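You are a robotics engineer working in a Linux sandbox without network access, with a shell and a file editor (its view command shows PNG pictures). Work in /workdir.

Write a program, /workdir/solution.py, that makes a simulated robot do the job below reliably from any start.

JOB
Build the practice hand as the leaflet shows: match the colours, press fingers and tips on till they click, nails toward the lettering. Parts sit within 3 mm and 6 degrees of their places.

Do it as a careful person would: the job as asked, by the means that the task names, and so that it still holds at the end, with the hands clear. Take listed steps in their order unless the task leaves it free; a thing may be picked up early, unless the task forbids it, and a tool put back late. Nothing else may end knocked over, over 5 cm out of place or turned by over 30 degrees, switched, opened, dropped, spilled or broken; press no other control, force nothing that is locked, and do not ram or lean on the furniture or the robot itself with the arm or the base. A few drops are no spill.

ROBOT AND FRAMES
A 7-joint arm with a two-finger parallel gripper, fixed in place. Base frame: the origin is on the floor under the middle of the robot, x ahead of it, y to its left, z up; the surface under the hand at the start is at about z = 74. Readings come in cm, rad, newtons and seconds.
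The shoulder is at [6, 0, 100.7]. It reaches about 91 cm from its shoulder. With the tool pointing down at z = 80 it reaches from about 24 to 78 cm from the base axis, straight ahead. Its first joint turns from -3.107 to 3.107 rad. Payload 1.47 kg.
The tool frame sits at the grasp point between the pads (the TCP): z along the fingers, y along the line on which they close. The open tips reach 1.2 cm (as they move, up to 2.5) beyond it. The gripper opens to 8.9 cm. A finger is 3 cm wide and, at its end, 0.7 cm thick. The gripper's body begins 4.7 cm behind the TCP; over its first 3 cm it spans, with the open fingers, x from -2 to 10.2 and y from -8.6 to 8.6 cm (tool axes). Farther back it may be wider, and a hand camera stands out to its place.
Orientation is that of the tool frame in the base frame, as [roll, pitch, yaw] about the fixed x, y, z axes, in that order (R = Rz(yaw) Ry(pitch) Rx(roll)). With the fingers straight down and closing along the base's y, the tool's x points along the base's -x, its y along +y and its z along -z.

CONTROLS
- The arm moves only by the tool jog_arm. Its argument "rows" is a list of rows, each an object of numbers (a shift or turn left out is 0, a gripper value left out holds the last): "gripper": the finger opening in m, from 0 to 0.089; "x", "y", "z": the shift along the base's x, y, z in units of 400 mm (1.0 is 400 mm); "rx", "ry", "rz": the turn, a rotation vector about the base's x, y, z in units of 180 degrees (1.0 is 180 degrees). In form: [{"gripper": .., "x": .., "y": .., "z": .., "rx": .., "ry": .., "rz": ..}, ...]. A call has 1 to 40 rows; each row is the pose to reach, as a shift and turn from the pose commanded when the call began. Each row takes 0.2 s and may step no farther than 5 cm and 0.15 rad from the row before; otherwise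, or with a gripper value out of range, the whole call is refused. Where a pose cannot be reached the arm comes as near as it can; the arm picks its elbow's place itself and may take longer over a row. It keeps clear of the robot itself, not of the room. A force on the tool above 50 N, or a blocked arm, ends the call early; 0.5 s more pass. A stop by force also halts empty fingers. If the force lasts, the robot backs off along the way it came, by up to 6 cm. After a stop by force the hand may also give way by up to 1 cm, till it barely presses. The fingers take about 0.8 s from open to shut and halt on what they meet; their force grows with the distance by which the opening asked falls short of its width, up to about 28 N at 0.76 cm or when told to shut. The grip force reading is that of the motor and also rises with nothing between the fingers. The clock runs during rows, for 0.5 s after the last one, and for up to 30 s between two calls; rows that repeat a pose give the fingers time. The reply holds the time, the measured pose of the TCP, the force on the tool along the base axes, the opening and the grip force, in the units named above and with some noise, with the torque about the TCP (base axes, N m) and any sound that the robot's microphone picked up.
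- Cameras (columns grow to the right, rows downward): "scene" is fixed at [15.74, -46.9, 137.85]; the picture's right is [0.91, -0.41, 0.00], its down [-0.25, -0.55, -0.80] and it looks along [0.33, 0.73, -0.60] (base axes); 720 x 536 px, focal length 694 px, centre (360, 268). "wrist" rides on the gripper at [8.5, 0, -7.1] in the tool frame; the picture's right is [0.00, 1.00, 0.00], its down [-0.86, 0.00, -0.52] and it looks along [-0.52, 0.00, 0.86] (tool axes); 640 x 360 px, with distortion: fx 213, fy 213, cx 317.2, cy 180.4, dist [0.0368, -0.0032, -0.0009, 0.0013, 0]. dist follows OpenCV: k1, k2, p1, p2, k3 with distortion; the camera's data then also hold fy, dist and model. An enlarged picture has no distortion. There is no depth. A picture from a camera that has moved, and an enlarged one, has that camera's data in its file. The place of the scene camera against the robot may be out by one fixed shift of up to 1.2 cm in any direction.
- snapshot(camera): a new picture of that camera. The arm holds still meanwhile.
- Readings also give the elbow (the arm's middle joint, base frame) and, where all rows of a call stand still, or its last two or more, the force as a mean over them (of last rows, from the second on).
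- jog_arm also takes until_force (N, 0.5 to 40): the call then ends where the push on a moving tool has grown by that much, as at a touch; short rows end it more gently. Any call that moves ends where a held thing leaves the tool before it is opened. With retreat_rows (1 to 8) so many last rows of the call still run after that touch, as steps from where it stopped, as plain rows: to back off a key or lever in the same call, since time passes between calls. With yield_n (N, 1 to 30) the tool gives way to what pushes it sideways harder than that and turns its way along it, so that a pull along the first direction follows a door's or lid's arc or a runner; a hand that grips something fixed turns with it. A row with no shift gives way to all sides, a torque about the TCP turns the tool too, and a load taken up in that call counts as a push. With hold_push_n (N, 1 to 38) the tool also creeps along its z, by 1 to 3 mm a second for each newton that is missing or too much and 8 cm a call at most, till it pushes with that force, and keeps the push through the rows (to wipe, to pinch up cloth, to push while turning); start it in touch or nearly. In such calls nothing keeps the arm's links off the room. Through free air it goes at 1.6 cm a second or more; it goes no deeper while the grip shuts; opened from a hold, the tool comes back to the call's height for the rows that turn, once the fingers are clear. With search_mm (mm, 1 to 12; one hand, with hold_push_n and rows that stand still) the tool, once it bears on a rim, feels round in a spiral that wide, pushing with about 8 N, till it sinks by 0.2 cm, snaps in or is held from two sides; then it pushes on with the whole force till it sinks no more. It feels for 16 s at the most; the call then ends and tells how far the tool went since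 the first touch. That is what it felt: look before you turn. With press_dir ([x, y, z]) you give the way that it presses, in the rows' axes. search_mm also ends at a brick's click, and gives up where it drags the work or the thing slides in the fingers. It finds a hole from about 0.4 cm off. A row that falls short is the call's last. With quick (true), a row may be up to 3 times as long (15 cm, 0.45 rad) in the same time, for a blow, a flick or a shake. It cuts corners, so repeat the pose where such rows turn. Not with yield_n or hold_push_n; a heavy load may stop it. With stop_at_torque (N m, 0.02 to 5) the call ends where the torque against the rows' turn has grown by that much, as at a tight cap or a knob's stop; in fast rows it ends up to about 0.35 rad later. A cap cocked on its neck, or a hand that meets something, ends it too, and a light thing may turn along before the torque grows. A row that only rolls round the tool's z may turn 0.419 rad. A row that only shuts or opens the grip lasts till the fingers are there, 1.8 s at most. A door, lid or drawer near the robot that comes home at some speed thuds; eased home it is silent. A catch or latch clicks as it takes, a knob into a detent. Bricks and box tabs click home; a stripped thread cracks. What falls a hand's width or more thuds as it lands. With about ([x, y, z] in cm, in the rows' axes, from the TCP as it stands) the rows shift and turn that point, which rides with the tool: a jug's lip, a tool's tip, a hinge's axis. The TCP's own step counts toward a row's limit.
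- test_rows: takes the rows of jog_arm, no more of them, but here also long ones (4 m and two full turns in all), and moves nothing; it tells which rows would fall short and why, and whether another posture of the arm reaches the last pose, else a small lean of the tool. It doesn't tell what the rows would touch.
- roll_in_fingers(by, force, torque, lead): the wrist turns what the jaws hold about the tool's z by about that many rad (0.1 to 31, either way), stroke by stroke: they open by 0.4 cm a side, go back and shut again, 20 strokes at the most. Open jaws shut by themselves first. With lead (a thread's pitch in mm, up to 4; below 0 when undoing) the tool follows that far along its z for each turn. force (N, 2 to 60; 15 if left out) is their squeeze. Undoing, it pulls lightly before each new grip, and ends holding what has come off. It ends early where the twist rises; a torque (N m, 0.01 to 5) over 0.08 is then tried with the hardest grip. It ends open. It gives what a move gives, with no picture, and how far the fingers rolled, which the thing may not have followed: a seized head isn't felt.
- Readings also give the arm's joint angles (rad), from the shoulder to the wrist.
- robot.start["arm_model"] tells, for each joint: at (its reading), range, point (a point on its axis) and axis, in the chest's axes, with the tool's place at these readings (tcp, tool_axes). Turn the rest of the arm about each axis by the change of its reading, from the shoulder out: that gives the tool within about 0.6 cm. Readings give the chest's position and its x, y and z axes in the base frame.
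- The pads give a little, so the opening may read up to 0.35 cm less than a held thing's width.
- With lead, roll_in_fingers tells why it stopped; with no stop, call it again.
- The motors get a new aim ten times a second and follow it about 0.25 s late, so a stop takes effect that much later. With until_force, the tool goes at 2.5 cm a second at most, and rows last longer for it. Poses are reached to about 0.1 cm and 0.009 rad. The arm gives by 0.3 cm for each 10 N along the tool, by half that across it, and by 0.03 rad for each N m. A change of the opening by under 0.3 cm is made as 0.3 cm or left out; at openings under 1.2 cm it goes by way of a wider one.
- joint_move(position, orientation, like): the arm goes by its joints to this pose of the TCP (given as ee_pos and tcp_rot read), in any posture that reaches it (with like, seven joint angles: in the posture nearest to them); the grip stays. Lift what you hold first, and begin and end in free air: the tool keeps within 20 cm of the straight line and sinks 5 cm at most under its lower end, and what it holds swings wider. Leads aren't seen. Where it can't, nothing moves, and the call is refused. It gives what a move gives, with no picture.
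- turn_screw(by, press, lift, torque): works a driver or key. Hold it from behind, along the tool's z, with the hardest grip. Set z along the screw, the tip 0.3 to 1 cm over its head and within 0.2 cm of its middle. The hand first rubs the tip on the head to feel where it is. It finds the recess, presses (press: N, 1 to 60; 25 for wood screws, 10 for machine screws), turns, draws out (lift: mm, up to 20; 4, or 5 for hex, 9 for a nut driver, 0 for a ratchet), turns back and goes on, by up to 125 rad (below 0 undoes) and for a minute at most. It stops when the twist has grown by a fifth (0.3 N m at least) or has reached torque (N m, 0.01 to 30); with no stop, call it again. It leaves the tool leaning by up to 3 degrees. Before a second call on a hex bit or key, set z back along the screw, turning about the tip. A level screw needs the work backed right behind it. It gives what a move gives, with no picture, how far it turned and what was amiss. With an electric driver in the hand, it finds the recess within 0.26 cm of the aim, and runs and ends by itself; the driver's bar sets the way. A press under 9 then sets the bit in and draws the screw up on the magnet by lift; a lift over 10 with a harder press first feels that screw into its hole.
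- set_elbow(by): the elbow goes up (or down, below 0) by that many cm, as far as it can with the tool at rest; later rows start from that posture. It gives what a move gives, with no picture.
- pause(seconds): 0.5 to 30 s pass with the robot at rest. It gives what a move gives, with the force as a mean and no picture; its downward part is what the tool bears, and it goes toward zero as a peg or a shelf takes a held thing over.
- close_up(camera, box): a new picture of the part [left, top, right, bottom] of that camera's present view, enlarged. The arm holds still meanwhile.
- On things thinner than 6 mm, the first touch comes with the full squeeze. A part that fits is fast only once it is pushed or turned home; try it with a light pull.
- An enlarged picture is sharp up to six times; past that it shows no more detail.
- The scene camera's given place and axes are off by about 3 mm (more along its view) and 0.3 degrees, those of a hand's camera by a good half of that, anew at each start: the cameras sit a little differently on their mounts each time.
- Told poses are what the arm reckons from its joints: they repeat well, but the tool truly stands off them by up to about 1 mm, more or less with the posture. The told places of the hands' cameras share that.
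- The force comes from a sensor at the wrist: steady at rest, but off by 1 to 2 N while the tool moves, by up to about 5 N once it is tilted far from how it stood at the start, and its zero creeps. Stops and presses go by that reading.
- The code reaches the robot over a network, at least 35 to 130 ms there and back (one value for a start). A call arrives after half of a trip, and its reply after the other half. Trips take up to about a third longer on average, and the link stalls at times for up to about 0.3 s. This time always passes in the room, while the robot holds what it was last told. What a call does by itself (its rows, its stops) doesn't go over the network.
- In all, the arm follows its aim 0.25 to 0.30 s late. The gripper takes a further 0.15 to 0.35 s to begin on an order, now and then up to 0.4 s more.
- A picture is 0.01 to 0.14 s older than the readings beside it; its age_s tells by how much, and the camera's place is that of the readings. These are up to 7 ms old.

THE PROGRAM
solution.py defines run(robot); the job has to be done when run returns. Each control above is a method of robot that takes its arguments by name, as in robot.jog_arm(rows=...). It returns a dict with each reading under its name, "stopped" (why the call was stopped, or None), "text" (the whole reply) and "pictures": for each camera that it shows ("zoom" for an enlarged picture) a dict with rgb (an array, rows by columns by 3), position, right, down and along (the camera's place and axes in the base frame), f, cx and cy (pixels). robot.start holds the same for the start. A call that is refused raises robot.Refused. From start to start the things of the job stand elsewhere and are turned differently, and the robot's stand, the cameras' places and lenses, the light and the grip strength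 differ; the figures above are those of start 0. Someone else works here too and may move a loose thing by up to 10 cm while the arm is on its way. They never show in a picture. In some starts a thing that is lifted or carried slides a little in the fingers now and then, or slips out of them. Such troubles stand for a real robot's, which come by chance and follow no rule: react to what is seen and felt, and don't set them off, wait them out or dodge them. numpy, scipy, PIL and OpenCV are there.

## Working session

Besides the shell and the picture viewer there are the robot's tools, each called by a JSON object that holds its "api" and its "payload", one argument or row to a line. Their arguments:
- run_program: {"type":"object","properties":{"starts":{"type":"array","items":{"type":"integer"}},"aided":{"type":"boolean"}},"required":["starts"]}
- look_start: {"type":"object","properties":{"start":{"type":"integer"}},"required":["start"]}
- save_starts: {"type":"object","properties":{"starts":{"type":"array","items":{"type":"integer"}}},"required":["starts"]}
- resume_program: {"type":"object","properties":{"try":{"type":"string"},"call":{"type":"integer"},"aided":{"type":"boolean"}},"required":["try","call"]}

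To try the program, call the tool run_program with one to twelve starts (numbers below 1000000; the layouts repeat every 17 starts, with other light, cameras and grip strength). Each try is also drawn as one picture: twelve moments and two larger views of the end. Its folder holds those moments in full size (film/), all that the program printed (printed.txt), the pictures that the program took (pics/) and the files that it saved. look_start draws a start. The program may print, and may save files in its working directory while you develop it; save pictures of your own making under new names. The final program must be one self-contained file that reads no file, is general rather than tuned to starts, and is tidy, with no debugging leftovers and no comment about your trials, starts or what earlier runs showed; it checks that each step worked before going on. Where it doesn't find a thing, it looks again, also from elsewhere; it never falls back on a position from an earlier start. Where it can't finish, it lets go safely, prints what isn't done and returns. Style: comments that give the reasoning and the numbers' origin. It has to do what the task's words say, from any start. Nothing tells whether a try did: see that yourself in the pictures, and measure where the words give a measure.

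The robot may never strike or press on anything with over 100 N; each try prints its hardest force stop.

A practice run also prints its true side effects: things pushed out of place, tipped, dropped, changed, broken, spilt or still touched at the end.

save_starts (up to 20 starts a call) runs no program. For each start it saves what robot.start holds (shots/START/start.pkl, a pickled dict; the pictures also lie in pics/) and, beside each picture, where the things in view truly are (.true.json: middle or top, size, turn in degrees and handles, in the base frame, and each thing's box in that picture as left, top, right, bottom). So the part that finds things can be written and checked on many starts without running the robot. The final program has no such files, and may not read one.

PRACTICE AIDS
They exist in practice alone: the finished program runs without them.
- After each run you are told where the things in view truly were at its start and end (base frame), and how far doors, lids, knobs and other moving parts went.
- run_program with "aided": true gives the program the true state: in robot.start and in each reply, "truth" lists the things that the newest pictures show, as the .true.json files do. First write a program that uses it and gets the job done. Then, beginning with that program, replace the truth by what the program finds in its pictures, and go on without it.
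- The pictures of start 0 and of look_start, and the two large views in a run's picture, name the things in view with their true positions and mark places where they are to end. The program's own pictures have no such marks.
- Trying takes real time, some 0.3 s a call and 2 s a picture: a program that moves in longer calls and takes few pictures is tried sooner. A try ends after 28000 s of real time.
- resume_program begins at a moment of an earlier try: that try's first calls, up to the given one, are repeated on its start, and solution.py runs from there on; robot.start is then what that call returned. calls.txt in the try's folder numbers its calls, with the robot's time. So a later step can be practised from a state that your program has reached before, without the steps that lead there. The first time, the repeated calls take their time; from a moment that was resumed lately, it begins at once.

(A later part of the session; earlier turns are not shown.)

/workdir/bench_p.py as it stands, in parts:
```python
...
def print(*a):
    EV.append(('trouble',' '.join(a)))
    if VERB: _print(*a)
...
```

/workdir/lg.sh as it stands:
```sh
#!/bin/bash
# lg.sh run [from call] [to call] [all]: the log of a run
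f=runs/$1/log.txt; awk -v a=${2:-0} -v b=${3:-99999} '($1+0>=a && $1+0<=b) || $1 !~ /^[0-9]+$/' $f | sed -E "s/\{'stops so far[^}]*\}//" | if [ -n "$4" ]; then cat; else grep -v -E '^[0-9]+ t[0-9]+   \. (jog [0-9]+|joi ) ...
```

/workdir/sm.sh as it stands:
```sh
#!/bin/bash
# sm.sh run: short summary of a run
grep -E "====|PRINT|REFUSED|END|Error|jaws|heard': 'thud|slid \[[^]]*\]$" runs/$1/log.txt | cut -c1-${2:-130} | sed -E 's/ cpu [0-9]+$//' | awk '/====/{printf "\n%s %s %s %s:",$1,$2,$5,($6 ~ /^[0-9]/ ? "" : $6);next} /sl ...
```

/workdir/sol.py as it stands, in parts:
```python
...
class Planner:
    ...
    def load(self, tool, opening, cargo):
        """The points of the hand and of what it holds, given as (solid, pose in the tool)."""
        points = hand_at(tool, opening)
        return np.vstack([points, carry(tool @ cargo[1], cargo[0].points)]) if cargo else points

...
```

```bash
cd /workdir && ./lg.sh 028_start13 685 800 | grep -v "pau\|travelled\|jog [0-9]*  \[" | cut -c1-170 | head -70;  ./lg.sh 028_start13 870 895 | grep -v "pau\|travelled" | cut -c1-170
```

```text
685 t770 confirm red finger q 0.98 v1 moved [-0.03 -0.07 -0.00] 0.2 T(0) d[-0.00 0.01 -0.08] tilt 0/0 yaw 156/173
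685 t770 seated red finger [0.00 0.08 -0.00] [0.2 0.1 -0.1] T(0) d[-0.00 0.01 -0.08] tilt 0/0 yaw 156/173
685 t770 ==== build red tip 1 cpu 82
696 t778 confirm red tip q 0.94 v2 moved [-0.07 -0.02 0.08] 2.1 T(0) d[-0.08 0.01 -0.01] tilt 92/94 yaw -91/-85
696 t778 grasp red tip stand merit -0.19 lean 27 camz -0.45 w 2.12 open 3.32 q [0.6 0.6 0.0 1.8 -0.9 0.5 -1.5]
700 t784 confirm red tip q 0.90 v1 moved [-0.01 -0.03 -0.04] 1.5 T(0) d[-0.09 -0.02 -0.05] tilt 93/94 yaw -83/-85
700 t784 grasp red tip stand merit -0.20 lean 28 camz -0.48 w 2.12 open 3.32 q [0.7 0.6 0.0 1.8 -0.9 0.5 -1.5]
702 t787   . jog 7 {'until_force': 4.0} [56.68 35.61 76.93] F [0.6 0.1 -0.1] o 3.41 0.00   
706 t790 held red tip q 0.97 slid [0.04 -0.04 -0.01] turned [0.3 1.3 0.1] T(0) d[-0.09 0.06 0.02] tilt 92/93 yaw -91/-91
706 t790   == step red tip 2 cpu 83
708 t796 PRINT Trying again: stopped in row 10: the held thing left the tool; the commanded pose is now the measured one
708 t796   == step red tip 3 cpu 84
717 t806 recognise red tip [0.62, 0.61, 0.56, 0.41] T(0) d[0.19 0.05 1.01] tilt 93/90 yaw 22/16
720 t810 recognise red tip [0.94, 0.79] T(0) d[0.02 0.05 0.10] tilt 91/90 yaw 18/15
731 t818 confirm red tip q 0.12 v2 moved [-0.27 -0.49 -0.00] 13.4 T(0) d[-0.26 2.05 0.03] tilt 92/90 yaw 25/13
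731 t818 recognise red tip [0.47, 0.43, 0.36, 0.33] T(0) d[0.03 0.73 0.10] tilt 88/90 yaw 8/13
740 t827 recognise red tip [0.5, 0.48, 0.43, 0.42] T(0) d[0.21 0.24 0.82] tilt 86/90 yaw -6/12
743 t832 recognise red tip [0.93, 0.8, 0.72] T(0) d[0.01 0.06 0.11] tilt 91/90 yaw 13/11
743 t832 PRINT Trying again: the red tip has moved
743 t832   == step red tip 4 cpu 87
754 t840 confirm red tip q 0.16 v2 moved [-0.31 -0.53 -0.01] 17.5 T(0) d[-0.12 1.92 0.02] tilt 92/90 yaw 30/9
754 t840 recognise red tip [0.46, 0.45, 0.41, 0.39] T(0) d[0.02 0.08 -0.09] tilt 88/90 yaw 2/9
763 t849 recognise red tip [0.59, 0.5, 0.38, 0.33] T(0) d[0.08 0.28 1.01] tilt 88/90 yaw -3/7
766 t853 recognise red tip [0.94, 0.78, 0.72] T(0) d[-0.01 -0.02 0.11] tilt 91/90 yaw 8/6
766 t853 PRINT Trying again: the red tip has moved
766 t853   == step red tip 5 cpu 89
777 t862 confirm red tip q 0.17 v2 moved [-0.34 -0.48 -0.01] 22.4 T(0) d[0.03 1.99 0.02] tilt 92/90 yaw 83/5
777 t862 recognise red tip [0.47, 0.43, 0.41, 0.4] T(0) d[0.01 0.02 -0.02] tilt 90/90 yaw 4/5
786 t870 recognise red tip [0.65, 0.58, 0.43, 0.32] T(0) d[0.15 0.07 0.55] tilt 89/90 yaw -2/4
789 t875 recognise red tip [0.89, 0.75] T(0) d[0.04 0.02 0.27] tilt 91/90 yaw 6/4
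789 t875 PRINT Trying again: the red tip has moved
789 t875   == step red tip 6 cpu 91
800 t883 confirm red tip q 0.93 v2 moved [-0.02 -0.05 0.00] 0.9 T(0) d[-0.04 -0.03 0.04] tilt 90/90 yaw 4/4
800 t883 grasp red tip stand merit -0.08 lean 25 camz -0.42 w 2.12 open 3.32 q [0.2 0.3 -0.0 2.4 0.8 0.6 1.0]
870 t961 confirm orange finger q 0.99 v1 moved [0.01 -0.01 -0.05] 2.4 T(0) d[-0.04 0.05 0.01] tilt 92/91 yaw 160/-24
870 t961 grasp orange finger shift merit -2.89 lean 2 camz 0.04 w 1.90 open 3.10 q [1.0 0.5 0.0 1.9 -0.0 0.7 -0.3]
871 t962   . jog 1  [36.96 46.26 80.34] F [0.3 0.2 -0.4] o 3.16 0.00   
872 t964   . jog 7 {'until_force': 4.0} [36.96 46.20 77.32] F [0.4 -0.1 -0.3] o 3.16 0.00   
873 t966   . jog 1  [36.95 46.20 77.36] F [-0.2 0.2 0.3] o 1.85 28.00   
874 t967   . jog 2  [36.95 46.16 79.33] F [0.2 0.2 -0.5] o 1.85 28.20   
876 t968 held orange finger q 1.00 slid [-0.05 0.01 0.01] turned [-0.3 0.1 -0.8] T(0) d[-0.03 -0.02 0.06] tilt 92/91 yaw 160/-23
876 t968   == step orange finger 2 cpu 96
877 t975   . jog 11  [48.63 32.79 78.96] F [0.2 3.3 4.8] o 1.85 27.60   
879 t976 held orange finger q 0.21 slid [0.02 -0.00 0.01] turned [-0.9 -0.3 -0.0] T(0) d[0.02 0.05 1.60] tilt 90/123 yaw 162/-83
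879 t976 held orange finger q 0.25 slid [-0.04 0.03 -0.09] turned [-1.9 -13.2 -0.0] T(0) d[0.03 -0.02 1.70] tilt 77/123 yaw 169/-83
880 t977   . jog 2 {'until_force': 5.0} [48.46 32.23 77.84] F [0.3 0.1 1.3] o 1.85 27.80   
881 t979   . jog 10 {'until_force': 3.0} [48.46 32.25 77.61] F [0.2 0.1 -0.3] o 1.85 27.30  stopped in row 3: FORCE 
881 t979 set down [-0.07 -0.22 1.00]
881 t979 PRINT Trying again: the orange finger does not meet the table where it should
881 t979   == step orange finger 3 cpu 101
882 t981   . jog 1  [48.44 32.23 78.62] F [0.2 0.2 -0.4] o 1.85 28.10   
883 t982   . jog 1  [48.48 30.93 78.65] F [0.3 0.2 -0.3] o 1.85 27.40   
885 t983 held orange finger q 0.42 slid [0.11 0.06 0.02] turned [-0.7 0.4 -0.9] T(0) d[0.25 0.36 0.76] tilt 90/91 yaw 162/-25
885 t983 held orange finger q 0.97 slid [-0.27 -0.03 0.74] turned [-0.9 2.7 1.1] T(0) d[0.04 0.02 0.04] tilt 93/91 yaw 159/-25
886 t984   . jog 1 {'until_force': 5.0} [48.73 31.31 78.79] F [0.6 -0.1 -0.3] o 1.85 28.00   
887 t986   . jog 11 {'until_force': 3.0} [48.74 31.36 77.40] F [0.1 -0.1 0.3] o 1.85 27.90  stopped in row 7: FORCE 
887 t986 set down [0.03 0.04 0.07]
888 t987   . jog 1  [48.74 31.36 77.39] F [0.3 0.0 -0.2] o 2.89 0.00   
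889 t988   . jog 2  [48.70 31.37 79.38] F [0.2 0.2 -0.2] o 2.89 0.10   
889 t988   == step orange finger 4 cpu 102
890 t992   . jog 13  [50.29 34.30 83.10] F [0.1 0.5 -0.1] o 2.89 0.10   
891 t995   . jog 13  [50.45 37.08 87.58] F [0.5 0.2 -0.3] o 2.89 0.10   
```

```bash
cd /workdir && cat src/d_find.py | sed -n 1,175p
```

```text
# ---------------------------------------------------------------- recognising the parts

class Part:
    """A part of the kit and what is known about it."""

    def __init__(self, kind, colour, solid):
        self.kind, self.colour, self.solid = kind, colour, solid
        self.name = f"{colour} {kind}" if colour else kind
        self.pose = None          # where it was last seen; None while it is not known
        self.built = False        # on its post or peg
        self.home = False         # felt to be all the way down, and heard to click if it should
        self.misses = []          # tool poses at which taking it from there has failed
        self.right = False        # seen on its seat after that
        self.doubts = 0           # how often it has seemed to slide in the jaws
        self.jams = 0             # how often it has failed to go on
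        # Points just within each piece: they must show the piece's colour from any side.
        self.probes = {}
        for own, corners in zip(solid.colours, solid.corners):
            if own:
                extremes = corners[np.unique(np.argmax(block(*[(-1, 0, 1)] * 3) @ corners.T, axis=1))]
                self.probes.setdefault(own, []).extend(0.85 * extremes + 0.15 * corners.mean(0))

    def centre(self, pose=None):
        return carry(self.pose if pose is None else pose, self.solid.middle)

    def stands(self):
        return angle(self.pose[:3, 2], Z) < 30


def make_parts():
    """The parts in the order of the leaflet."""
    def both(colours):
        return ([Part("finger", c, finger_solid(c)) for c in colours]
                + [Part("tip", c, tip_solid(c)) for c in colours])
    return ([Part("base", None, base_solid()), Part("ring", None, ring_solid()),
             Part("palm", None, palm_solid())] + both(COLOURS[:1]) + both(COLOURS[1:]))


def resting(part, guess, height_known=0.5, pitch_known=0.15):
    """A prior for a part at rest about as guessed: upright on the flat, or lying, perhaps
    with one end on a pin or on a board's edge."""
    level = part.kind != "ring" and angle(guess[:3, 2], Z) < 30
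    up, height = inverse(guess)[:3, :3] @ Z, part.centre(guess)[2]

    def prior(pose):
        lean = pose[:2, 2] / 0.003 if level else (pose[2, :3] - up) / [0.5, 0.5, pitch_known]
        return np.append(lean, (part.centre(pose)[2] - height) / height_known)
    return prior


def likeness(part, poses, view):
    """A quick test of many poses: how well the probes show their colours."""
    poses, score = np.array(poses), 0.0
    any_own = np.max([view.share(colour) for colour in part.probes], axis=0)
    for colour, probes in part.probes.items():
        pixels = view.project(np.einsum("nij,pj->npi", poses[:, :3, :3], probes) + poses[:, None, :3, 3])
        # A piece may hide another, so any colour of the part earns half.
        shown = (view.read(view.share(colour), pixels) + view.read(any_own, pixels)) / 2
        share = 1.0 if colour == "skin" else 0.6 / max(len(part.probes) - 1, 1)
        score = score + share * np.mean(shown * view.shows(pixels), axis=1)
    return score / (1.6 if "skin" in part.probes else 0.6)


def patches(view, colour, z, least, most):
    """A colour's patches as points on the level z, those of a fitting area (cm2) only."""
    for pixels in view.blobs(colour, 6):
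        points = view.on_level(pixels, z)
        middle = points.mean(0)
        ray = unit(middle - view.eye)
        area = len(pixels) * (ray @ view.pose[:3, 2]) / view.scale(middle) ** 2
        if least <= area <= most and ray[2] < -0.3:
            yield points


def anchored(poses, anchor, view, pixel):
    """The poses, moved level so that their anchor point shows at a pixel."""
    poses = np.array(poses)
    anchors = poses[:, :3] @ np.append(anchor, 1)
    poses[:, :3, 3] += view.on_level(pixel, anchors[:, 2:]) - anchors
    return poses


def guesses(part, view, floor):
    """Groups of poses for a part on the level floor, a group for each mark of it in a view."""
    headings = range(0, 360, 15)
    if part.kind == "finger":
        anchor = (FINGER_LENGTH[part.colour] + PEG_HEIGHT / 2) * Z
        for points in patches(view, part.colour, floor + 1, 0.08, 1.6):
            pixel = view.project(points).mean(0)
            yield anchored([upright(floor * Z, 0)], anchor, view, pixel)
            yield anchored([lying((floor + 0.95) * Z, h) for h in headings], anchor, view, pixel)
    elif part.kind == "tip":
        for points in patches(view, part.colour, floor + 1, 0.08, 4.5):
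            pixel = view.project(points).mean(0)
            for lies, rolls in ((False, [0]), (True, [75, 105, 135]), (True, [-75, -105, -135]),
                                (True, [0, 40, -40, 180])):
                poses = [lying((floor + 0.9) * Z, h, roll) if lies else upright(floor * Z, h)
                         for h in headings for roll in rolls]
                # The whole nail may show, or just its free end.
                yield [p for z in (2.2, 2.5, 2.8, 3.1) for p in anchored(poses, [0, -0.8, z], view, pixel)]
    elif part.kind == "palm":
        for colour, (x, z) in PALM_PEGS.items():
            anchor = [x, 0, z + PEG_HEIGHT / 2]
            for points in patches(view, colour, floor + 5, 0.08, 1.6):
                pixel = view.project(points).mean(0)
                yield anchored([upright(floor * Z, h) for h in range(0, 360, 5)], anchor, view, pixel)
                yield anchored([lying((floor + 1.4) * Z, h, roll) for h in range(0, 360, 5)
                                for roll in (0, 180)], anchor, view, pixel)
    elif part.kind == "ring":
        for points in patches(view, "gold", floor + 1, 6, 35):
            for more in (0, 45, 90, 135):
                yield [upright([*points.mean(0)[:2], floor], long_axis(points) + more)]
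    else:
        for points in patches(view, "black", floor + 1, 70, 220):
            yield [upright([*points.mean(0)[:2], floor], long_axis(points))]


def long_axis(points):
    return heading(np.linalg.eigh(np.cov(points[:, :2].T))[1][:, 1])


def hidden(point, view, others, slack):
    """Whether a point is out of a view, or lies more than slack behind something else."""
    depth = first_met([*others, *view.hand], view.eye, unit(point - view.eye)[None])[0][0]
    return depth < np.linalg.norm(point - view.eye) - slack or not view.shows(view.project(point), 5)


def overlaps(part, pose, others):
    """Whether a part at a pose would lie within other things."""
    probes = carry(pose, next(iter(part.probes.values())))
    return any(solid.contains(at, probes).mean() > 0.3 for solid, at in others)


def in_sight(part, view, others):
    """Whether a view shows enough of a part to tell if it is still there."""
    probes = carry(part.pose, np.vstack(list(part.probes.values())))
    probes = probes[::len(probes) // 20 + 1]
    return (view.scale(part.centre()) > 9 and view.shows(view.project(probes), 8).all()
            and np.mean([hidden(probe, view, others, 0.5) for probe in probes]) < 0.3)


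def search(part, views, floor, others=()):
    """Poses at which the views show a part, as (quality, pose), the best first."""
    tries = []
    for view in views:
        for poses in guesses(part, view, floor):
            scores = likeness(part, poses, view)
            pose = poses[scores.argmax()]
            if (scores.max() > 0.55 and not overlaps(part, pose, others)
                    and not hidden(part.centre(pose), view, others, part.solid.radius)):
                tries.append((scores.max(), pose, view))
    tries.sort(key=lambda t: -t[0])
    fits, begun = [], []
    for _, pose, view in tries:
        if len(begun) < 10 and not any(alike(part, pose, other, 0.4, 12) for other in begun):
            begun.append(pose)
            prior = resting(part, pose)
            pose, quality = fit(part.solid, pose, [view], prior, others, (0.6, 0.5, 0.35, 0.2))
            if quality > 0.3 and not overlaps(part, pose, others):
                fits.append((quality, pose, prior))
    fits.sort(key=lambda t: -t[0])
    found, begun = [], []
    for _, pose, prior in fits:
        if len(begun) < 4 and not any(alike(part, pose, other, 0.3, 10) for other in begun):
            begun.append(pose)
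            found.append(fit(part.solid, pose, views, prior, others)[::-1])
    return sorted(found, key=lambda t: -t[0])


def alike(part, a, b, cm, degrees):
    """Whether two poses of a part are the same within limits, as far as its shape tells."""
    across = angle(a[:3, 0], b[:3, 0])
    across = dict(finger=0, ring=min(across, 180 - across)).get(part.kind, across)
```

```bash
cd /workdir && cat > /tmp/d2.py <<'E'
import pickle,glob,sys
import numpy as np
for f in sorted(glob.glob('/workdir/runs/028_start13/fits/0[678]*.pkl')):
    d=pickle.load(open(f,'rb')); t=d['truth'].get('red nailed fingertip')
    if 680<t['n']<820: print(f.split('/')[-1],t['n'],{k:v for k,v in t.items() if k in('centre','yaw','tilt','size')})
E
./x /tmp/d2.py; ./lg.sh 028_start13 706 745 all | cut -c1-200 | grep -v cfm; ls runs/028_start13/ov | grep "^07[0-9]"
```

```text
0685_86_c_red-finger.pkl 685 {'centre': [56.8, 35.6, 75.0], 'size': [2.0, 2.1, 3.6], 'yaw': -85.0, 'tilt': 94}
0696_87_c_red-tip.pkl 696 {'centre': [56.8, 35.6, 75.0], 'size': [2.0, 2.1, 3.6], 'yaw': -85.0, 'tilt': 94}
0696_88_c_green-tip.pkl 696 {'centre': [56.8, 35.6, 75.0], 'size': [2.0, 2.1, 3.6], 'yaw': -85.0, 'tilt': 94}
0700_89_c_red-tip.pkl 700 {'centre': [56.8, 35.6, 75.0], 'size': [2.0, 2.1, 3.6], 'yaw': -85.0, 'tilt': 94}
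0706_90_h_red-tip.pkl 706 {'centre': [56.7, 35.5, 76.9], 'size': [2.0, 2.1, 3.6], 'yaw': -91.0, 'tilt': 93}
0731_91_c_red-tip.pkl 731 {'centre': [48.6, 27.2, 75.0], 'size': [2.0, 2.1, 3.6], 'yaw': 13.0, 'tilt': 90}
0754_92_c_red-tip.pkl 754 {'centre': [48.3, 20.9, 75.0], 'size': [2.0, 2.1, 3.6], 'yaw': 9.0, 'tilt': 90}
0777_93_c_red-tip.pkl 777 {'centre': [47.5, 14.7, 75.0], 'size': [2.0, 2.1, 3.6], 'yaw': 5.0, 'tilt': 90}
0800_94_c_red-tip.pkl 800 {'centre': [47.2, 13.0, 75.0], 'size': [2.0, 2.1, 3.6], 'yaw': 4.0, 'tilt': 90}
0804_95_c_red-tip.pkl 804 {'centre': [47.2, 13.0, 75.0], 'size': [2.0, 2.1, 3.6], 'yaw': 4.0, 'tilt': 90}
0810_96_h_red-tip.pkl 810 {'centre': [47.2, 13.0, 76.9], 'size': [2.0, 2.1, 3.6], 'yaw': 5.0, 'tilt': 91}
0815_97_h_red-tip.pkl 815 {'centre': [51.8, 26.8, 78.5], 'size': [2.0, 2.1, 3.6], 'yaw': 121.0, 'tilt': 1}
706 t790 held red tip q 0.97 slid [0.04 -0.04 -0.01] turned [0.3 1.3 0.1] T(0) d[-0.09 0.06 0.02] tilt 92/93 yaw -91/-91
706 t790   == step red tip 2 cpu 83
707 t794   . jog 10  [52.27 27.00 84.44] F [0.4 0.1 -0.5] o 2.08 27.50   
708 t796   . jog 10  [49.95 29.35 89.02] F [0.0 0.5 -0.5] o 0.00 21.40  stopped in row 10: the held thing left the tool {'heard': 'thud'}
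708 t796 PRINT Trying again: stopped in row 10: the held thing left the tool; the commanded pose is now the measured one
708 t796   == step red tip 3 cpu 84
709 t799   . jog 9  [49.89 29.30 105.08] F [0.1 0.4 -0.2] o 0.00 20.70   
710 t802   . jog 12  [46.16 27.71 109.77] F [0.4 0.0 -0.5] o 0.00 21.10   
711 t804   . jog 11  [45.41 26.27 106.83] F [0.4 0.2 -0.3] o 0.00 21.20   
711 t804  travelled 23 [0.6 -0.3 -0.0 2.2 0.0 0.9 -0.0] [-0.7 -0.1 0.6 -0.0 0.3 0.0 -0.2]
712 t806   . pau  {'seconds': 0.5} [45.42 26.26 106.88] F [0.2 0.1 -0.2] o 0.00 21.60   
717 t806 recognise red tip [0.62, 0.61, 0.56, 0.41] T(0) d[0.19 0.05 1.01] tilt 93/90 yaw 22/16
718 t809   . jog 9  [46.08 28.97 90.04] F [0.7 -0.2 -0.3] o 0.00 21.50   
718 t809  travelled 9 [0.6 0.1 0.0 2.1 -0.0 0.9 -0.0] [-0.8 0.1 0.8 -0.0 -0.2 0.0 0.1]
719 t810   . pau  {'seconds': 0.5} [46.05 28.97 90.07] F [0.4 0.2 -0.4] o 0.00 20.80   
720 t810 recognise red tip [0.94, 0.79] T(0) d[0.02 0.05 0.10] tilt 91/90 yaw 18/15
721 t813   . jog 9  [46.61 32.67 87.68] F [0.2 -0.2 -0.3] o 0.00 21.20   
722 t815   . jog 8  [46.94 35.90 86.23] F [0.1 -0.2 -0.5] o 0.00 21.30   
722 t815  travelled 17 [1.0 0.5 -0.2 1.7 -0.1 1.1 2.2] [-0.5 0.0 0.6 -0.0 -0.3 0.1 0.2]
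723 t816   . pau  {'seconds': 0.5} [46.92 35.93 86.27] F [0.2 0.1 -0.2] o 0.00 21.60   
727 t817   . jog 3  [48.40 30.01 86.23] F [0.2 0.1 -0.3] o 0.00 21.70   
727 t817  travelled 3 [0.8 0.3 -0.2 2.0 0.1 0.9 1.9] [-0.6 0.0 0.6 0.0 -0.2 0.0 0.2]
728 t818   . pau  {'seconds': 0.5} [48.47 29.94 86.27] F [0.3 0.2 -0.4] o 0.00 21.60   
731 t818 confirm red tip q 0.12 v2 moved [-0.27 -0.49 -0.00] 13.4 T(0) d[-0.26 2.05 0.03] tilt 92/90 yaw 25/13
731 t818 recognise red tip [0.47, 0.43, 0.36, 0.33] T(0) d[0.03 0.73 0.10] tilt 88/90 yaw 8/13
732 t822   . jog 10  [48.45 29.92 105.23] F [0.4 0.0 -0.5] o 0.00 21.30   
733 t824   . jog 8  [46.45 28.53 106.42] F [0.2 -0.1 -0.1] o 0.00 21.20   
734 t826   . jog 8  [44.13 26.60 106.82] F [0.2 -0.2 -0.5] o 0.00 20.90   
734 t826  travelled 16 [0.6 -0.3 -0.0 2.2 0.0 0.9 -0.0] [-0.4 -0.0 0.3 -0.0 0.2 0.0 -0.1]
735 t827   . pau  {'seconds': 0.5} [44.13 26.60 106.95] F [0.2 0.0 -0.3] o 0.00 21.50   
740 t827 recognise red tip [0.5, 0.48, 0.43, 0.42] T(0) d[0.21 0.24 0.82] tilt 86/90 yaw -6/12
741 t830   . jog 9  [45.81 22.82 89.97] F [-0.2 0.1 -0.2] o 0.00 21.70   
741 t830  travelled 9 [0.5 0.0 0.0 2.2 -0.0 0.9 -0.0] [-0.4 0.0 0.4 -0.0 -0.0 -0.0 0.0]
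742 t832   . pau  {'seconds': 0.5} [45.80 22.83 90.00] F [-0.1 0.1 -0.3] o 0.00 21.20   
743 t832 recognise red tip [0.93, 0.8, 0.72] T(0) d[0.01 0.06 0.11] tilt 91/90 yaw 13/11
743 t832 PRINT Trying again: the red tip has moved
743 t832   == step red tip 4 cpu 87
744 t834   . jog 8  [46.57 26.33 88.07] F [0.0 0.2 -0.1] o 0.00 21.30   
745 t836   . jog 8  [47.31 29.68 86.25] F [0.0 0.6 -0.4] o 0.00 21.30   
745 t836  travelled 16 [0.9 0.3 -0.2 1.9 -0.2 1.0 2.2] [-0.4 0.0 0.4 -0.0 -0.1 0.0 0.1]
0700_c_red-tip_0.jpg
0706_h_red-tip_0.jpg
0731_c_red-tip_0.jpg
0754_c_red-tip_0.jpg
0777_c_red-tip_0.jpg
```

```bash
cd /workdir && for r in 028_start1 028_start8 028_start5; do ./sm.sh $r; done; grep -n "50 N\|stopped in row [0-9]*: [^F]" runs/028_start1/log.txt | cut -c1-220
```

```text
0 t0 ring :
      10 t11 jaws 0.77 [-0.22 -0.16 0.06] [0.01,0.06,0.05]
78 t84 palm : [-0.06,0.03,-0.03]
109 t117 red finger: [0.14,0.09,0.04]
177 t196 red tip:
      191 t206 PRINT Trying again: the red tip has moved
      201 t213 PRINT Trying again: the red tip has moved [0.12,0.01,0.80]
298 t325 orange finger: [0.03,0.05,0.15]
361 t397 green finger: [0.03,-0.01,0.15]
457 t514 blue finger: [0.05,0.05,0.16]
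520 t587 purple finger: [-0.00,-0.02,0.12]
588 t671 orange tip: [0.00,0.11,0.93]
687 t782 green tip: [0.01,0.08,0.64]
781 t884 blue tip: [-0.01,0.09,0.91]
881 t1004 purple tip: [-0.08,0.04,0.78]
951 t1088 None :
      966 t1098 PRINT The hand is built.
      966 t1098 END

0 t0 ring :
      9 t11 jaws 0.74 [-0.06 0.03 -0.29] [0.04,0.03,0.03]
84 t89 palm : [0.04,0.09,0.01]
147 t157 red finger: [-0.09,0.11,-0.02]
213 t233 red tip: [-0.04,0.09,0.81]
278 t305 orange finger: [0.01,0.05,0.12]
343 t378 green finger: [0.02,0.07,0.14]
408 t457 blue finger: [0.01,-0.00,0.13]
474 t533 purple finger: [0.06,0.04,0.07]
537 t603 orange tip: [-0.10,0.03,0.81]
630 t704 green tip:
      646 t723 PRINT Trying again: the green tip has moved [-0.03,0.07,0.89]
712 t797 blue tip: [0.04,0.07,0.85]
779 t873 purple tip:
      814 t911 PRINT Trying again: the purple tip has moved [0.07,0.02,0.77]
882 t993 None :
      898 t1004 PRINT The hand is built.
      898 t1004 END

0 t0 ring :
      11 t13 jaws 0.72 [-0.25 -0.08 0.11] [0.03,0.02,0.05]
104 t112 palm : [0.00,0.02,0.07]
160 t183 red finger: [-0.05,0.04,0.85]
230 t266 red tip: [-0.05,0.03,0.69]
298 t350 orange finger: [-0.01,-0.05,0.21]
364 t428 green finger: [-0.01,-0.01,0.20]
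434 t519 blue finger: [-0.03,0.00,0.23]
502 t607 purple finger: [0.01,0.02,0.12]
574 t701 orange tip: [0.03,0.02,0.93]
646 t791 green tip: [0.02,0.04,0.89]
716 t879 blue tip: [-0.00,0.07,0.92]
786 t966 purple tip: [0.02,0.04,0.81]
859 t1057 None :
      875 t1070 PRINT The hand is built.
      875 t1070 END
78:71 t78   . jog 1  [8.21 61.32 78.22] F [-0.3 0.2 0.6] o 6.76 0.10  stopped in row 1: the force on the tool passed its limit at 50 N (the readings a 
```

```bash
cd /workdir && ./lg.sh 028_start1 55 78 all | grep -v "cfm" | cut -c1-200;  ./lg.sh 028_start1 177 215 | grep -v "pau\|travelled\|jog [0-9]*  \[" | cut -c1-170
```

```text
55 t60   . jog 1  [-6.88 70.87 77.37] F [0.6 0.0 1.9] o 5.80 27.80   
56 t61   . jog 2  [-6.90 70.90 79.32] F [0.2 0.1 -0.5] o 5.80 27.30   
57 t62   . pau  {'seconds': 0.5} [-6.89 70.91 79.29] F [-0.2 0.4 -0.5] o 5.80 28.60   
58 t62 held ring q 0.99 slid [-0.01 0.00 -0.01] turned [0.2 -0.4 -0.1] T(0) d[-0.05 0.15 0.07] tilt 1/0 yaw -23/-23
58 t62   == step ring 3 cpu 15
59 t65   . jog 13  [-1.27 62.91 83.77] F [-0.5 -0.3 -0.1] o 5.80 28.10   
60 t68   . jog 13  [5.08 53.27 86.66] F [0.0 -0.2 -0.4] o 5.80 28.00   
60 t68  travelled 26 [1.5 0.3 0.1 2.0 -0.1 0.8 0.5] [0.4 0.0 -0.4 0.0 0.2 -0.0 -0.1]
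61 t69   . pau  {'seconds': 0.5} [5.07 53.31 86.66] F [-0.3 -0.1 -0.6] o 5.80 27.10   
64 t70   . jog 3  [8.26 61.39 83.30] F [-0.1 0.3 0.1] o 5.80 27.60   
65 t72   . pau  {'seconds': 0.5} [8.30 61.37 83.28] F [0.2 -0.1 -0.6] o 5.80 27.90   
66 t72 held ring q 0.97 slid [0.00 0.00 -0.00] turned [-0.1 -0.2 0.1] T(0) d[-0.04 0.02 -0.03] tilt 0/1 yaw 159/159
68 t73   . jog 3 {'until_force': 5.0} [8.27 61.36 82.23] F [0.5 0.0 -0.6] o 5.80 27.60   
69 t74   . pau  {'seconds': 0.5} [8.28 61.36 82.25] F [0.4 0.0 -0.6] o 5.80 27.50   
70 t78   . jog 16 {'until_force': 5.0} [8.28 61.37 78.37] F [-0.5 -0.4 3.8] o 5.80 28.30   
70 t78 slid [0.01 0.06 0.05]
70 t78 eased [0.02 0.08 0.05] 0
71 t78   . jog 1  [8.21 61.32 78.22] F [-0.3 0.2 0.6] o 6.76 0.10  stopped in row 1: the force on the tool passed its limit at 50 N (the readings a 
72 t80   . jog 2  [8.27 61.35 81.30] F [0.2 -0.2 -0.7] o 5.80 2.50   
72 t80   == step ring 4 cpu 15
73 t81   . pau  {'seconds': 0.5} [8.27 61.37 81.36] F [0.2 -0.1 -0.7] o 5.80 1.10   
75 t81 confirm ring q 0.23 v1 moved [-0.12 -0.31 0.03] 0.2 T(0) d[-0.17 -0.36 -2.97] tilt 0/0 yaw 159/159
76 t82   . jog 6  [8.04 60.94 85.07] F [-0.4 -0.1 -0.2] o 5.68 0.00   
77 t84   . pau  {'seconds': 0.5} [8.07 60.97 85.09] F [-0.1 -0.2 0.0] o 5.68 0.10   
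78 t84 confirm ring q 0.91 v1 moved [0.07 0.04 0.00] 0.3 T(0) d[0.01 -0.01 0.00] tilt 0/0 yaw 160/159
78 t84 seated ring [-0.05 -0.06 0.00] [-0.1 -0.0 0.3] T(0) d[0.01 -0.01 0.00] tilt 0/0 yaw 160/159
78 t84 ==== build palm 1 cpu 15
177 t196 confirm red finger q 1.00 v1 moved [-0.07 0.02 -0.00] 0.4 T(0) d[0.06 0.06 -0.06] tilt 0/0 yaw 160/174
177 t196 seated red finger [0.07 0.01 -0.00] [0.3 0.1 0.1] T(0) d[0.06 0.06 -0.06] tilt 0/0 yaw 160/174
177 t196 ==== build red tip 1 cpu 21
187 t202 confirm red tip q 0.95 v2 moved [0.02 0.05 -0.08] 5.1 T(0) d[0.12 0.07 0.02] tilt 92/93 yaw -114/-114
187 t202 confirm purple tip q 0.65 v2 moved [0.11 0.06 -0.01] 4.9 T(0) d[0.09 0.08 -0.04] tilt 90/91 yaw 145/148
187 t202 grasp red tip stand merit -0.27 lean 27 camz -0.45 w 2.12 open 3.32 q [1.2 0.4 0.0 2.2 -0.8 0.7 -1.0]
191 t206 confirm red tip q 0.00 v1 moved [0.00 0.00 0.06] 0.3 T(0) d[-7.38 -2.73 -0.02] tilt 92/90 yaw -113/-49
191 t206 PRINT Trying again: the red tip has moved
191 t206   == step red tip 2 cpu 21
201 t213 confirm red tip q 0.00 v2 moved [0.00 -0.00 0.06] 0.3 T(0) d[-7.38 -2.73 -0.02] tilt 92/90 yaw -113/-49
201 t213 confirm purple tip q 0.65 v2 moved [-0.01 0.03 0.01] 3.5 T(0) d[0.08 0.11 -0.03] tilt 90/91 yaw 143/148
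201 t213 recognise red tip [0.85, 0.84, 0.82, 0.58] T(0) d[0.12 0.05 0.06] tilt 93/90 yaw -43/-49
201 t213 PRINT Trying again: the red tip has moved
201 t213   == step red tip 3 cpu 22
212 t223 confirm red tip q 0.95 v2 moved [-0.12 0.00 -0.01] 1.7 T(0) d[-0.00 0.06 0.05] tilt 91/90 yaw -47/-49
212 t223 grasp red tip shift merit -3.08 lean 1 camz 0.01 w 2.12 open 3.32 q [1.0 0.5 -0.0 1.9 0.0 0.7 0.2]
```

```bash
cd /workdir && for r in "028_start8 630 660" "028_start8 790 825" "028_start13 1470 1505"; do ./lg.sh $r | grep -v "pau\|travelled\|jog [0-9]*  \[" | cut -c1-170; echo; done; ./lg.sh 028_start1 940 970 | grep "seated\|confirm"; grep "orange tip" runs/028_start1/log.txt | grep "held\|seated\|confirm" | tail -12 | cut -c1-170
```

```text
630 t704 confirm orange tip q 0.75 v1 moved [0.00 0.01 0.00] 0.3 T(0) d[-0.02 0.00 -0.04] tilt 0/0 yaw -51/-50
630 t704 seated orange tip [-0.00 0.01 0.00] [0.3 -0.0 0.1] T(0) d[-0.02 0.00 -0.04] tilt 0/0 yaw -51/-50
630 t704 ==== build green tip 1 cpu 50
642 t717 confirm green tip q 0.97 v2 moved [0.00 0.09 -0.06] 3.3 T(0) d[-0.08 0.05 -0.06] tilt 92/92 yaw 8/8
642 t717 grasp green tip stand merit -0.31 lean 47 camz -0.73 w 1.88 open 3.08 q [0.3 0.4 0.0 2.2 1.2 0.9 0.6]
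646 t723 confirm green tip q 0.59 v1 moved [0.03 -0.01 0.08] 1.9 T(0) d[-0.05 0.04 0.02] tilt 92/92 yaw 5/8
646 t723 PRINT Trying again: the green tip has moved
646 t723   == step green tip 2 cpu 51
657 t732 confirm green tip q 0.93 v2 moved [0.01 -0.03 0.02] 0.6 T(0) d[-0.07 0.02 -0.04] tilt 93/92 yaw 5/8
657 t732 grasp green tip stand merit -0.38 lean 28 camz -0.46 w 1.88 open 3.08 q [0.5 0.3 -0.0 2.3 0.9 0.6 1.0]

790 t882 confirm purple tip q 0.97 v2 moved [0.06 0.09 -0.10] 0.1 T(0) d[-0.07 -0.01 -0.08] tilt 92/92 yaw 83/82
790 t882 grasp purple tip stand merit -0.17 lean 32 camz -0.53 w 1.73 open 2.93 q [0.7 0.6 -0.0 1.7 0.4 1.2 0.5]
794 t886 confirm purple tip q 0.84 v1 moved [-0.00 -0.00 0.07] 2.1 T(0) d[-0.07 -0.01 -0.00] tilt 91/92 yaw 86/82
794 t886 grasp purple tip stand merit -0.08 lean 26 camz -0.44 w 1.73 open 2.93 q [0.8 0.6 -0.0 1.8 0.4 1.1 0.5]
796 t889   . jog 7 {'until_force': 4.0} [37.40 37.44 77.71] F [0.7 -0.9 0.7] o 2.91 0.10   
800 t893 held purple tip q 0.97 slid [0.04 0.07 0.01] turned [4.8 0.4 -0.6] T(0) d[0.02 0.02 -0.04] tilt 91/91 yaw 85/83
800 t893   == step purple tip 2 cpu 57
805 t902 held purple tip q 0.93 slid [0.00 0.01 0.01] turned [1.2 0.0 -0.4] T(0) d[0.01 0.06 0.01] tilt 0/0 yaw -74/-75
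806 t903   . jog 2 {'until_force': 5.0} [45.53 29.84 77.83] F [0.1 -1.7 0.1] o 1.68 27.60   
807 t905   . jog 11 {'until_force': 3.0} [45.52 29.83 76.49] F [0.2 -1.6 0.8] o 1.68 28.40  stopped in row 7: FORCE 
807 t905 set down [-0.02 0.01 0.07]
809 t908   == step purple tip 3 cpu 58
814 t911 confirm purple tip q 0.00 v1 moved [0.00 -0.00 0.00] 0.2 T(0) d[-1.32 3.75 1.02] tilt 0/91 yaw -75/31
814 t911 recognise purple tip [0.87, 0.85, 0.75, 0.34] T(0) d[-0.06 0.01 -0.33] tilt 91/91 yaw 31/31
814 t911 PRINT Trying again: the purple tip has moved
814 t911   == step purple tip 4 cpu 58
825 t921 confirm purple tip q 0.96 v2 moved [0.04 0.09 -0.05] 2.2 T(0) d[-0.01 0.12 -0.13] tilt 90/91 yaw 29/31
825 t921 grasp purple tip stand merit -0.29 lean 45 camz -0.71 w 1.73 open 2.93 q [0.3 0.5 0.0 2.1 1.0 1.0 0.7]

1472 t1690 confirm purple tip q 0.91 v1 moved [0.00 0.00 0.04] 1.7 T(0) d[-0.03 0.02 0.06] tilt 91/92 yaw -89/-93
1472 t1690 grasp purple tip stand merit -0.74 lean 26 camz -0.43 w 1.73 open 2.93 q [0.7 0.4 -0.0 2.2 -1.1 0.3 -1.6]
1474 t1692   . jog 7 {'until_force': 4.0} [48.41 33.22 76.94] F [1.0 0.2 -0.4] o 3.04 0.10   
1478 t1696 held purple tip q 0.95 slid [0.02 0.05 0.01] turned [2.6 -0.7 -0.6] T(0) d[-0.01 0.00 -0.11] tilt 92/92 yaw -93/-97
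1478 t1696   == step purple tip 4 cpu 137
1483 t1705 held purple tip q 0.90 slid [-0.00 0.01 0.01] turned [1.0 -0.4 -0.4] T(0) d[-0.00 0.03 -0.03] tilt 0/1 yaw -89/-89
1484 t1706   . jog 2 {'until_force': 5.0} [49.17 30.70 77.82] F [0.8 0.5 -0.3] o 1.68 28.20   
1485 t1708   . jog 11 {'until_force': 3.0} [49.11 30.66 76.37] F [0.7 0.2 0.4] o 1.68 28.00  stopped in row 7: FORCE 
1485 t1708 set down [-0.03 -0.00 0.01]
1487 t1711   == step purple tip 5 cpu 137
1492 t1714 confirm purple tip q 0.00 v1 moved [-0.00 -0.00 0.00] 0.4 T(0) d[0.29 3.14 1.03] tilt 0/91 yaw -90/-3
1492 t1714 recognise purple tip [0.87, 0.87, 0.81, 0.34] T(0) d[-0.04 -0.02 -0.20] tilt 92/91 yaw 2/-3
1492 t1714 PRINT Trying again: the purple tip has moved
1492 t1714   == step purple tip 6 cpu 138
1503 t1726 confirm purple tip q 0.95 v2 moved [0.01 -0.01 -0.01] 3.2 T(0) d[-0.03 -0.01 -0.07] tilt 90/91 yaw -5/-3
1503 t1726 grasp purple tip stand merit -0.49 lean 45 camz -0.71 w 1.73 open 2.93 q [0.4 0.4 0.1 2.2 1.5 0.6 0.7]

951 t1088 confirm purple tip q 0.87 v1 moved [0.00 0.01 -0.00] 0.1 T(0) d[-0.12 0.03 0.04] tilt 0/1 yaw 160/160
951 t1088 seated purple tip [0.00 -0.01 -0.00] [0.1 0.1 0.1] T(0) d[-0.12 0.03 0.04] tilt 0/1 yaw 160/160
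965 t1095 confirm red tip q 0.54 v2 moved [-0.06 -0.27 0.01] 0.6 T(0) d[-0.08 -0.04 0.02] tilt 0/0 yaw 160/158
965 t1095 seated red tip [-0.13 0.47 0.01] [-0.1 -0.3 0.1] T(0) d[-0.08 -0.04 0.02] tilt 0/0 yaw 160/158
965 t1095 confirm orange tip q 0.79 v2 moved [-0.09 -0.33 0.03] 3.6 T(0) d[-0.07 -0.02 0.04] tilt 0/0 yaw 156/154
965 t1095 seated orange tip [-0.07 0.33 0.03] [-0.5 -0.2 -3.9] T(0) d[-0.07 -0.02 0.04] tilt 0/0 yaw 156/154
965 t1095 confirm green tip q 0.81 v2 moved [-0.03 -0.22 0.04] 1.3 T(0) d[-0.01 -0.01 0.04] tilt 1/0 yaw 159/157
965 t1095 seated green tip [-0.06 0.18 0.03] [-1.3 -0.2 -0.7] T(0) d[-0.01 -0.01 0.04] tilt 1/0 yaw 159/157
965 t1095 confirm blue tip q 0.75 v2 moved [0.11 -0.12 0.03] 1.6 T(0) d[-0.05 -0.02 0.04] tilt 0/0 yaw 159/157
965 t1095 seated blue tip [-0.09 0.14 0.03] [-0.5 -0.0 -0.7] T(0) d[-0.05 -0.02 0.04] tilt 0/0 yaw 159/157
965 t1095 confirm purple tip q 0.82 v2 moved [0.01 -0.09 0.03] 0.3 T(0) d[-0.10 -0.06 0.07] tilt 0/1 yaw 160/160
965 t1095 seated purple tip [-0.04 0.06 0.02] [-0.2 0.1 0.1] T(0) d[-0.10 -0.06 0.07] tilt 0/1 yaw 160/160
626 t707 confirm orange tip q 0.96 v2 moved [-0.18 0.04 -0.02] 14.5 T(0) d[0.01 0.03 -0.04] tilt 92/92 yaw 147/145
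630 t710 confirm orange tip q 0.96 v1 moved [-0.02 0.02 0.03] 1.6 T(0) d[-0.01 0.05 -0.01] tilt 92/92 yaw 146/145
637 t718 held orange tip q 0.95 slid [0.04 0.05 -0.01] turned [6.6 0.0 -2.7] T(0) d[0.07 0.05 0.03] tilt 92/92 yaw 142/142
641 t726 held orange tip q 0.93 slid [0.00 0.00 -0.00] turned [0.3 0.1 -0.0] T(0) d[0.00 0.04 0.08] tilt 0/1 yaw -45/-45
653 t743 confirm orange tip q 0.90 v1 moved [0.10 0.15 0.01] 2.3 T(0) d[-0.00 0.14 0.03] tilt 0/0 yaw -43/-45
657 t747 confirm orange tip q 0.88 v1 moved [-0.02 -0.05 -0.01] 1.0 T(0) d[-0.02 0.09 0.03] tilt 0/0 yaw -44/-45
663 t754 held orange tip q 0.92 slid [0.01 -0.00 0.01] turned [-0.5 -0.3 -1.2] T(0) d[0.01 0.10 -0.02] tilt 1/0 yaw -43/-45
673 t766 held orange tip q 0.90 slid [-0.01 0.00 0.00] turned [-0.3 -0.1 0.2] T(0) d[0.06 -0.04 0.05] tilt 0/0 yaw 160/157
687 t782 confirm orange tip q 0.89 v1 moved [0.04 -0.02 0.00] 0.5 T(0) d[0.13 0.02 0.01] tilt 0/0 yaw 159/157
687 t782 seated orange tip [-0.04 -0.01 0.00] [-0.3 -0.0 -0.4] T(0) d[0.13 0.02 0.01] tilt 0/0 yaw 159/157
965 t1095 confirm orange tip q 0.79 v2 moved [-0.09 -0.33 0.03] 3.6 T(0) d[-0.07 -0.02 0.04] tilt 0/0 yaw 156/154
965 t1095 seated orange tip [-0.07 0.33 0.03] [-0.5 -0.2 -3.9] T(0) d[-0.07 -0.02 0.04] tilt 0/0 yaw 156/154
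```

```bash
cd /workdir && cat > /tmp/d2.py <<'E'
import pickle,glob,sys
import numpy as np
last=None
for f in sorted(glob.glob('/workdir/runs/028_start1/fits/0[6789]*.pkl')):
    d=pickle.load(open(f,'rb')); T=d['truth']
    row=[(T[k]['yaw'],T[k]['tilt']) for k in('orange nailed fingertip','orange pegged finger','plastic palm','hand base')]
    if row!=last: print(f.split('/')[-1],T['orange nailed fingertip']['n'],row)
    last=row
E
./x /tmp/d2.py; grep "grasp ring" runs/028_start1/log.txt; ./lg.sh 028_start1 672 688 all | grep -v cfm | cut -c1-150
```

```text
0603_96_c_orange-tip.pkl 603 [(80.0, 94), (-25.0, 0), (160.0, 0), (159.0, 0)]
0609_97_h_orange-tip.pkl 609 [(128.0, 94), (-25.0, 0), (160.0, 0), (159.0, 0)]
0612_98_h_orange-tip.pkl 612 [(138.0, 91), (-25.0, 0), (160.0, 0), (159.0, 0)]
0626_99_c_orange-tip.pkl 626 [(145.0, 92), (-25.0, 0), (160.0, 0), (159.0, 0)]
0637_101_h_orange-tip.pkl 637 [(142.0, 92), (-25.0, 0), (160.0, 0), (159.0, 0)]
0641_102_h_orange-tip.pkl 641 [(-45.0, 1), (-25.0, 0), (160.0, 0), (159.0, 0)]
0653_103_c_orange-tip.pkl 653 [(-45.0, 0), (-25.0, 0), (160.0, 0), (159.0, 0)]
0669_106_c_orange-finger.pkl 669 [(157.0, 4), (-25.0, 0), (160.0, 0), (159.0, 0)]
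0673_107_h_orange-tip.pkl 673 [(157.0, 0), (-25.0, 0), (160.0, 0), (159.0, 0)]
0687_109_c_orange-tip.pkl 687 [(157.0, 0), (-24.0, 0), (161.0, 0), (159.0, 0)]
0781_126_c_green-tip.pkl 781 [(157.0, 0), (-25.0, 0), (160.0, 0), (159.0, 0)]
0881_142_c_blue-tip.pkl 881 [(155.0, 0), (-26.0, 0), (159.0, 0), (159.0, 0)]
0951_152_c_purple-tip.pkl 951 [(154.0, 0), (-27.0, 0), (158.0, 0), (159.0, 0)]
48 t50 grasp ring fit merit -0.58 lean 13 camz -0.23 w 5.80 open 7.00 q [1.6 1.0 0.3 1.2 -0.5 0.8 -2.3]
52 t55 grasp ring fit merit -0.57 lean 14 camz -0.24 w 5.80 open 7.00 q [1.6 1.0 0.3 1.2 -0.6 0.8 -2.2]
672 t766   . pau  {'seconds': 0.5} [11.66 59.77 96.68] F [-0.5 0.3 -0.3] o 1.83 28.00   
673 t766 held orange tip q 0.90 slid [-0.01 0.00 0.00] turned [-0.3 -0.1 0.2] T(0) d[0.06 -0.04 0.05] tilt 0/0 yaw 160/157
674 t766 confirm orange finger q 0.91 v1 moved [0.05 0.03 -0.00] 0.2 T(0) d[0.07 -0.02 -0.07] tilt 0/0 yaw 160/-25
675 t768   . jog 5 {'until_force': 5.0} [11.69 59.92 94.52] F [-1.0 0.7 0.0] o 1.83 28.00   
676 t769   . pau  {'seconds': 0.5} [11.72 59.91 94.56] F [-0.5 0.9 -0.3] o 1.83 27.50   
677 t770   . jog 7 {'until_force': 5.0} [11.69 59.96 94.06] F [0.1 -0.2 1.8] o 1.83 28.00  stopped in row 6: FORCE 
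677 t770 slid [0.00 0.11 0.93]
678 t772   . jog 5 {'hold_push_n': 12, 'yield_n': 2} [11.70 59.89 93.71] F [0.6 -1.0 9.3] o 1.83 27.90 [-0.08 -0.05 0.00]  
678 t772 pushed 12 [0.01 0.04 0.58]
679 t773   . jog 5 {'hold_push_n': 14, 'yield_n': 2} [11.82 59.93 93.67] F [0.9 -1.6 13.2] o 1.83 27.70 [-0.10 0.00 0.01]  
679 t773 pushed 14 [0.15 0.11 0.54] 0
680 t775   . jog 5 {'hold_push_n': 20, 'yield_n': 2} [11.85 59.93 93.58] F [1.2 -2.5 20.1] o 1.83 27.70 [-0.09 -0.03 0.01]  
680 t775 pushed 20 [0.18 0.13 0.45] 0
681 t777   . jog 5 {'hold_push_n': 26, 'yield_n': 2} [11.97 59.84 92.96] F [1.5 -2.2 21.8] o 1.83 27.30 [-0.21 0.09 0.01]  {'heard': 'snap'}
681 t777 pushed 26 [0.30 0.04 -0.17] 1
682 t779   . jog 8 {'hold_push_n': 3, 'yield_n': 2} [11.86 59.55 92.99] F [-0.4 0.6 3.8] o 1.83 27.90 [-0.07 -0.02 -0.02]  
682 t779 eased [0.20 -0.27 -0.14] 1
683 t780   . jog 1  [11.84 59.45 92.87] F [-0.2 0.4 -0.6] o 2.93 0.00   
684 t781   . jog 3  [11.85 59.50 97.84] F [-0.4 0.6 -0.4] o 2.93 0.10   
684 t781   == step orange tip 7 cpu 54
685 t782   . pau  {'seconds': 0.5} [11.85 59.50 97.84] F [-0.4 0.7 -0.2] o 2.93 0.00   
687 t782 confirm orange tip q 0.89 v1 moved [0.04 -0.02 0.00] 0.5 T(0) d[0.13 0.02 0.01] tilt 0/0 yaw 159/157
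687 t782 seated orange tip [-0.04 -0.01 0.00] [-0.3 -0.0 -0.4] T(0) d[0.13 0.02 0.01] tilt 0/0 yaw 159/157
687 t782 ==== build green tip 1 cpu 54
688 t784   . set  {'by': 2.6608298302435855} [11.85 59.51 97.86] F [-0.3 0.5 0.0] o 2.93 0.10   {'out of reach, approached as far as the arm can': 'ro
688 t784 elbow 0.66 [-0.23 0.04 0.32 -0.00 -0.15 0.02 0.09]
```

```bash
cd /workdir && grep -h "grasp ring\|grasp palm" runs/02[5678]*/log.txt | cut -d' ' -f3-14 | awk 'NR%2==0' | head -50; grep -h "grasp .* tip stand" runs/02[678]*/log.txt | awk 'NR%2==0{print $4,$10}' | sort | uniq -c | sort -k2,2 -k3,3n | tr '\n' ';'; grep -h "PRINT" runs/02[567]*/log.txt | cut -d' ' -f4- | sort | uniq -c
```

```text
grasp ring shift merit -5.44 lean 33 camz 0.55 w 5.85 open
grasp ring fit merit -0.27 lean 16 camz 0.28 w 4.40 open
grasp palm shift merit -5.47 lean 45 camz 0.71 w 7.40 open
grasp palm fit merit -0.01 lean 0 camz -0.00 w 3.20 open
grasp ring fit merit 0.29 lean 14 camz -0.12 w 4.40 open
grasp palm fit merit -1.40 lean 30 camz 0.50 w 3.20 open
grasp ring fit merit -0.15 lean 17 camz 0.29 w 4.40 open
grasp palm shift merit -4.55 lean 25 camz 0.42 w 7.40 open
grasp palm fit merit -0.39 lean 0 camz -0.00 w 3.20 open
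grasp ring fit merit -0.57 lean 14 camz -0.24 w 5.80 open
grasp palm fit merit -1.36 lean 30 camz 0.50 w 3.20 open
grasp ring shift merit -5.44 lean 33 camz 0.55 w 5.85 open
grasp ring fit merit 0.51 lean 2 camz 0.04 w 4.40 open
grasp palm stand merit -1.24 lean 59 camz 0.86 w 7.40 open
grasp palm shift merit -4.00 lean 29 camz -0.48 w 5.00 open
grasp palm stand merit -0.23 lean 59 camz 0.85 w 7.40 open
grasp palm shift merit -3.97 lean 28 camz -0.47 w 5.00 open
grasp palm shift merit -4.11 lean 28 camz 0.47 w 5.00 open
grasp palm stand merit -0.17 lean 59 camz 0.86 w 7.40 open
grasp palm stand merit -0.44 lean 59 camz 0.86 w 7.40 open
grasp palm shift merit -3.96 lean 28 camz -0.47 w 5.00 open
grasp palm stand merit -0.02 lean 59 camz 0.85 w 7.40 open
grasp palm stand merit -0.01 lean 63 camz 0.89 w 7.40 open
grasp palm stand merit -1.50 lean 64 camz 0.89 w 7.40 open
grasp palm shift merit -3.96 lean 28 camz -0.46 w 5.00 open
grasp palm shift merit -4.04 lean 29 camz 0.49 w 5.00 open
grasp palm stand merit -0.15 lean 66 camz 0.91 w 7.40 open
grasp palm fit merit -0.05 lean 0 camz 0.00 w 3.20 open
grasp ring fit merit 0.42 lean 1 camz 0.01 w 4.40 open
grasp ring fit merit 0.54 lean 0 camz 0.01 w 4.40 open
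grasp palm shift merit -4.24 lean 20 camz 0.34 w 3.20 open
grasp palm fit merit -0.41 lean 0 camz -0.00 w 3.20 open
grasp ring fit merit -1.22 lean 22 camz 0.33 w 5.80 open
grasp palm fit merit -1.06 lean 20 camz -0.34 w 3.20 open
grasp palm fit merit -0.02 lean 0 camz -0.00 w 3.20 open
      1 blue 25;      1 blue 26;      1 blue 27;      1 blue 28;      1 blue 38;      1 blue 46;      1 blue 47;      1 green 26;      4 green 27;      1 green 31;      1 green 38;      1 green 47;      3 orange 27;      1 orange 32;      3 orange 47;      4 purple 26;      1 purple 38;      1 purple 45;      3 purple 46;      1 red 25;      1 red 26;      3 red 27;      2 red 28;      1 red 36;      1 Giving up: too many tries
      1 Not done: ring, palm, red finger, red tip, orange finger, green finger, blue finger, purple finger, orange tip, green tip, blue tip, purple tip
      3 The hand is built.
     43 Trying again: no place for the ring
      1 Trying again: stopped in row 5: the arm was blocked (arm near the robot's body); the commanded pose is now the measured one
      4 Trying again: the purple finger has moved
      2 Trying again: the red tip has moved
      3 While withdrawing: no place for the ring
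```

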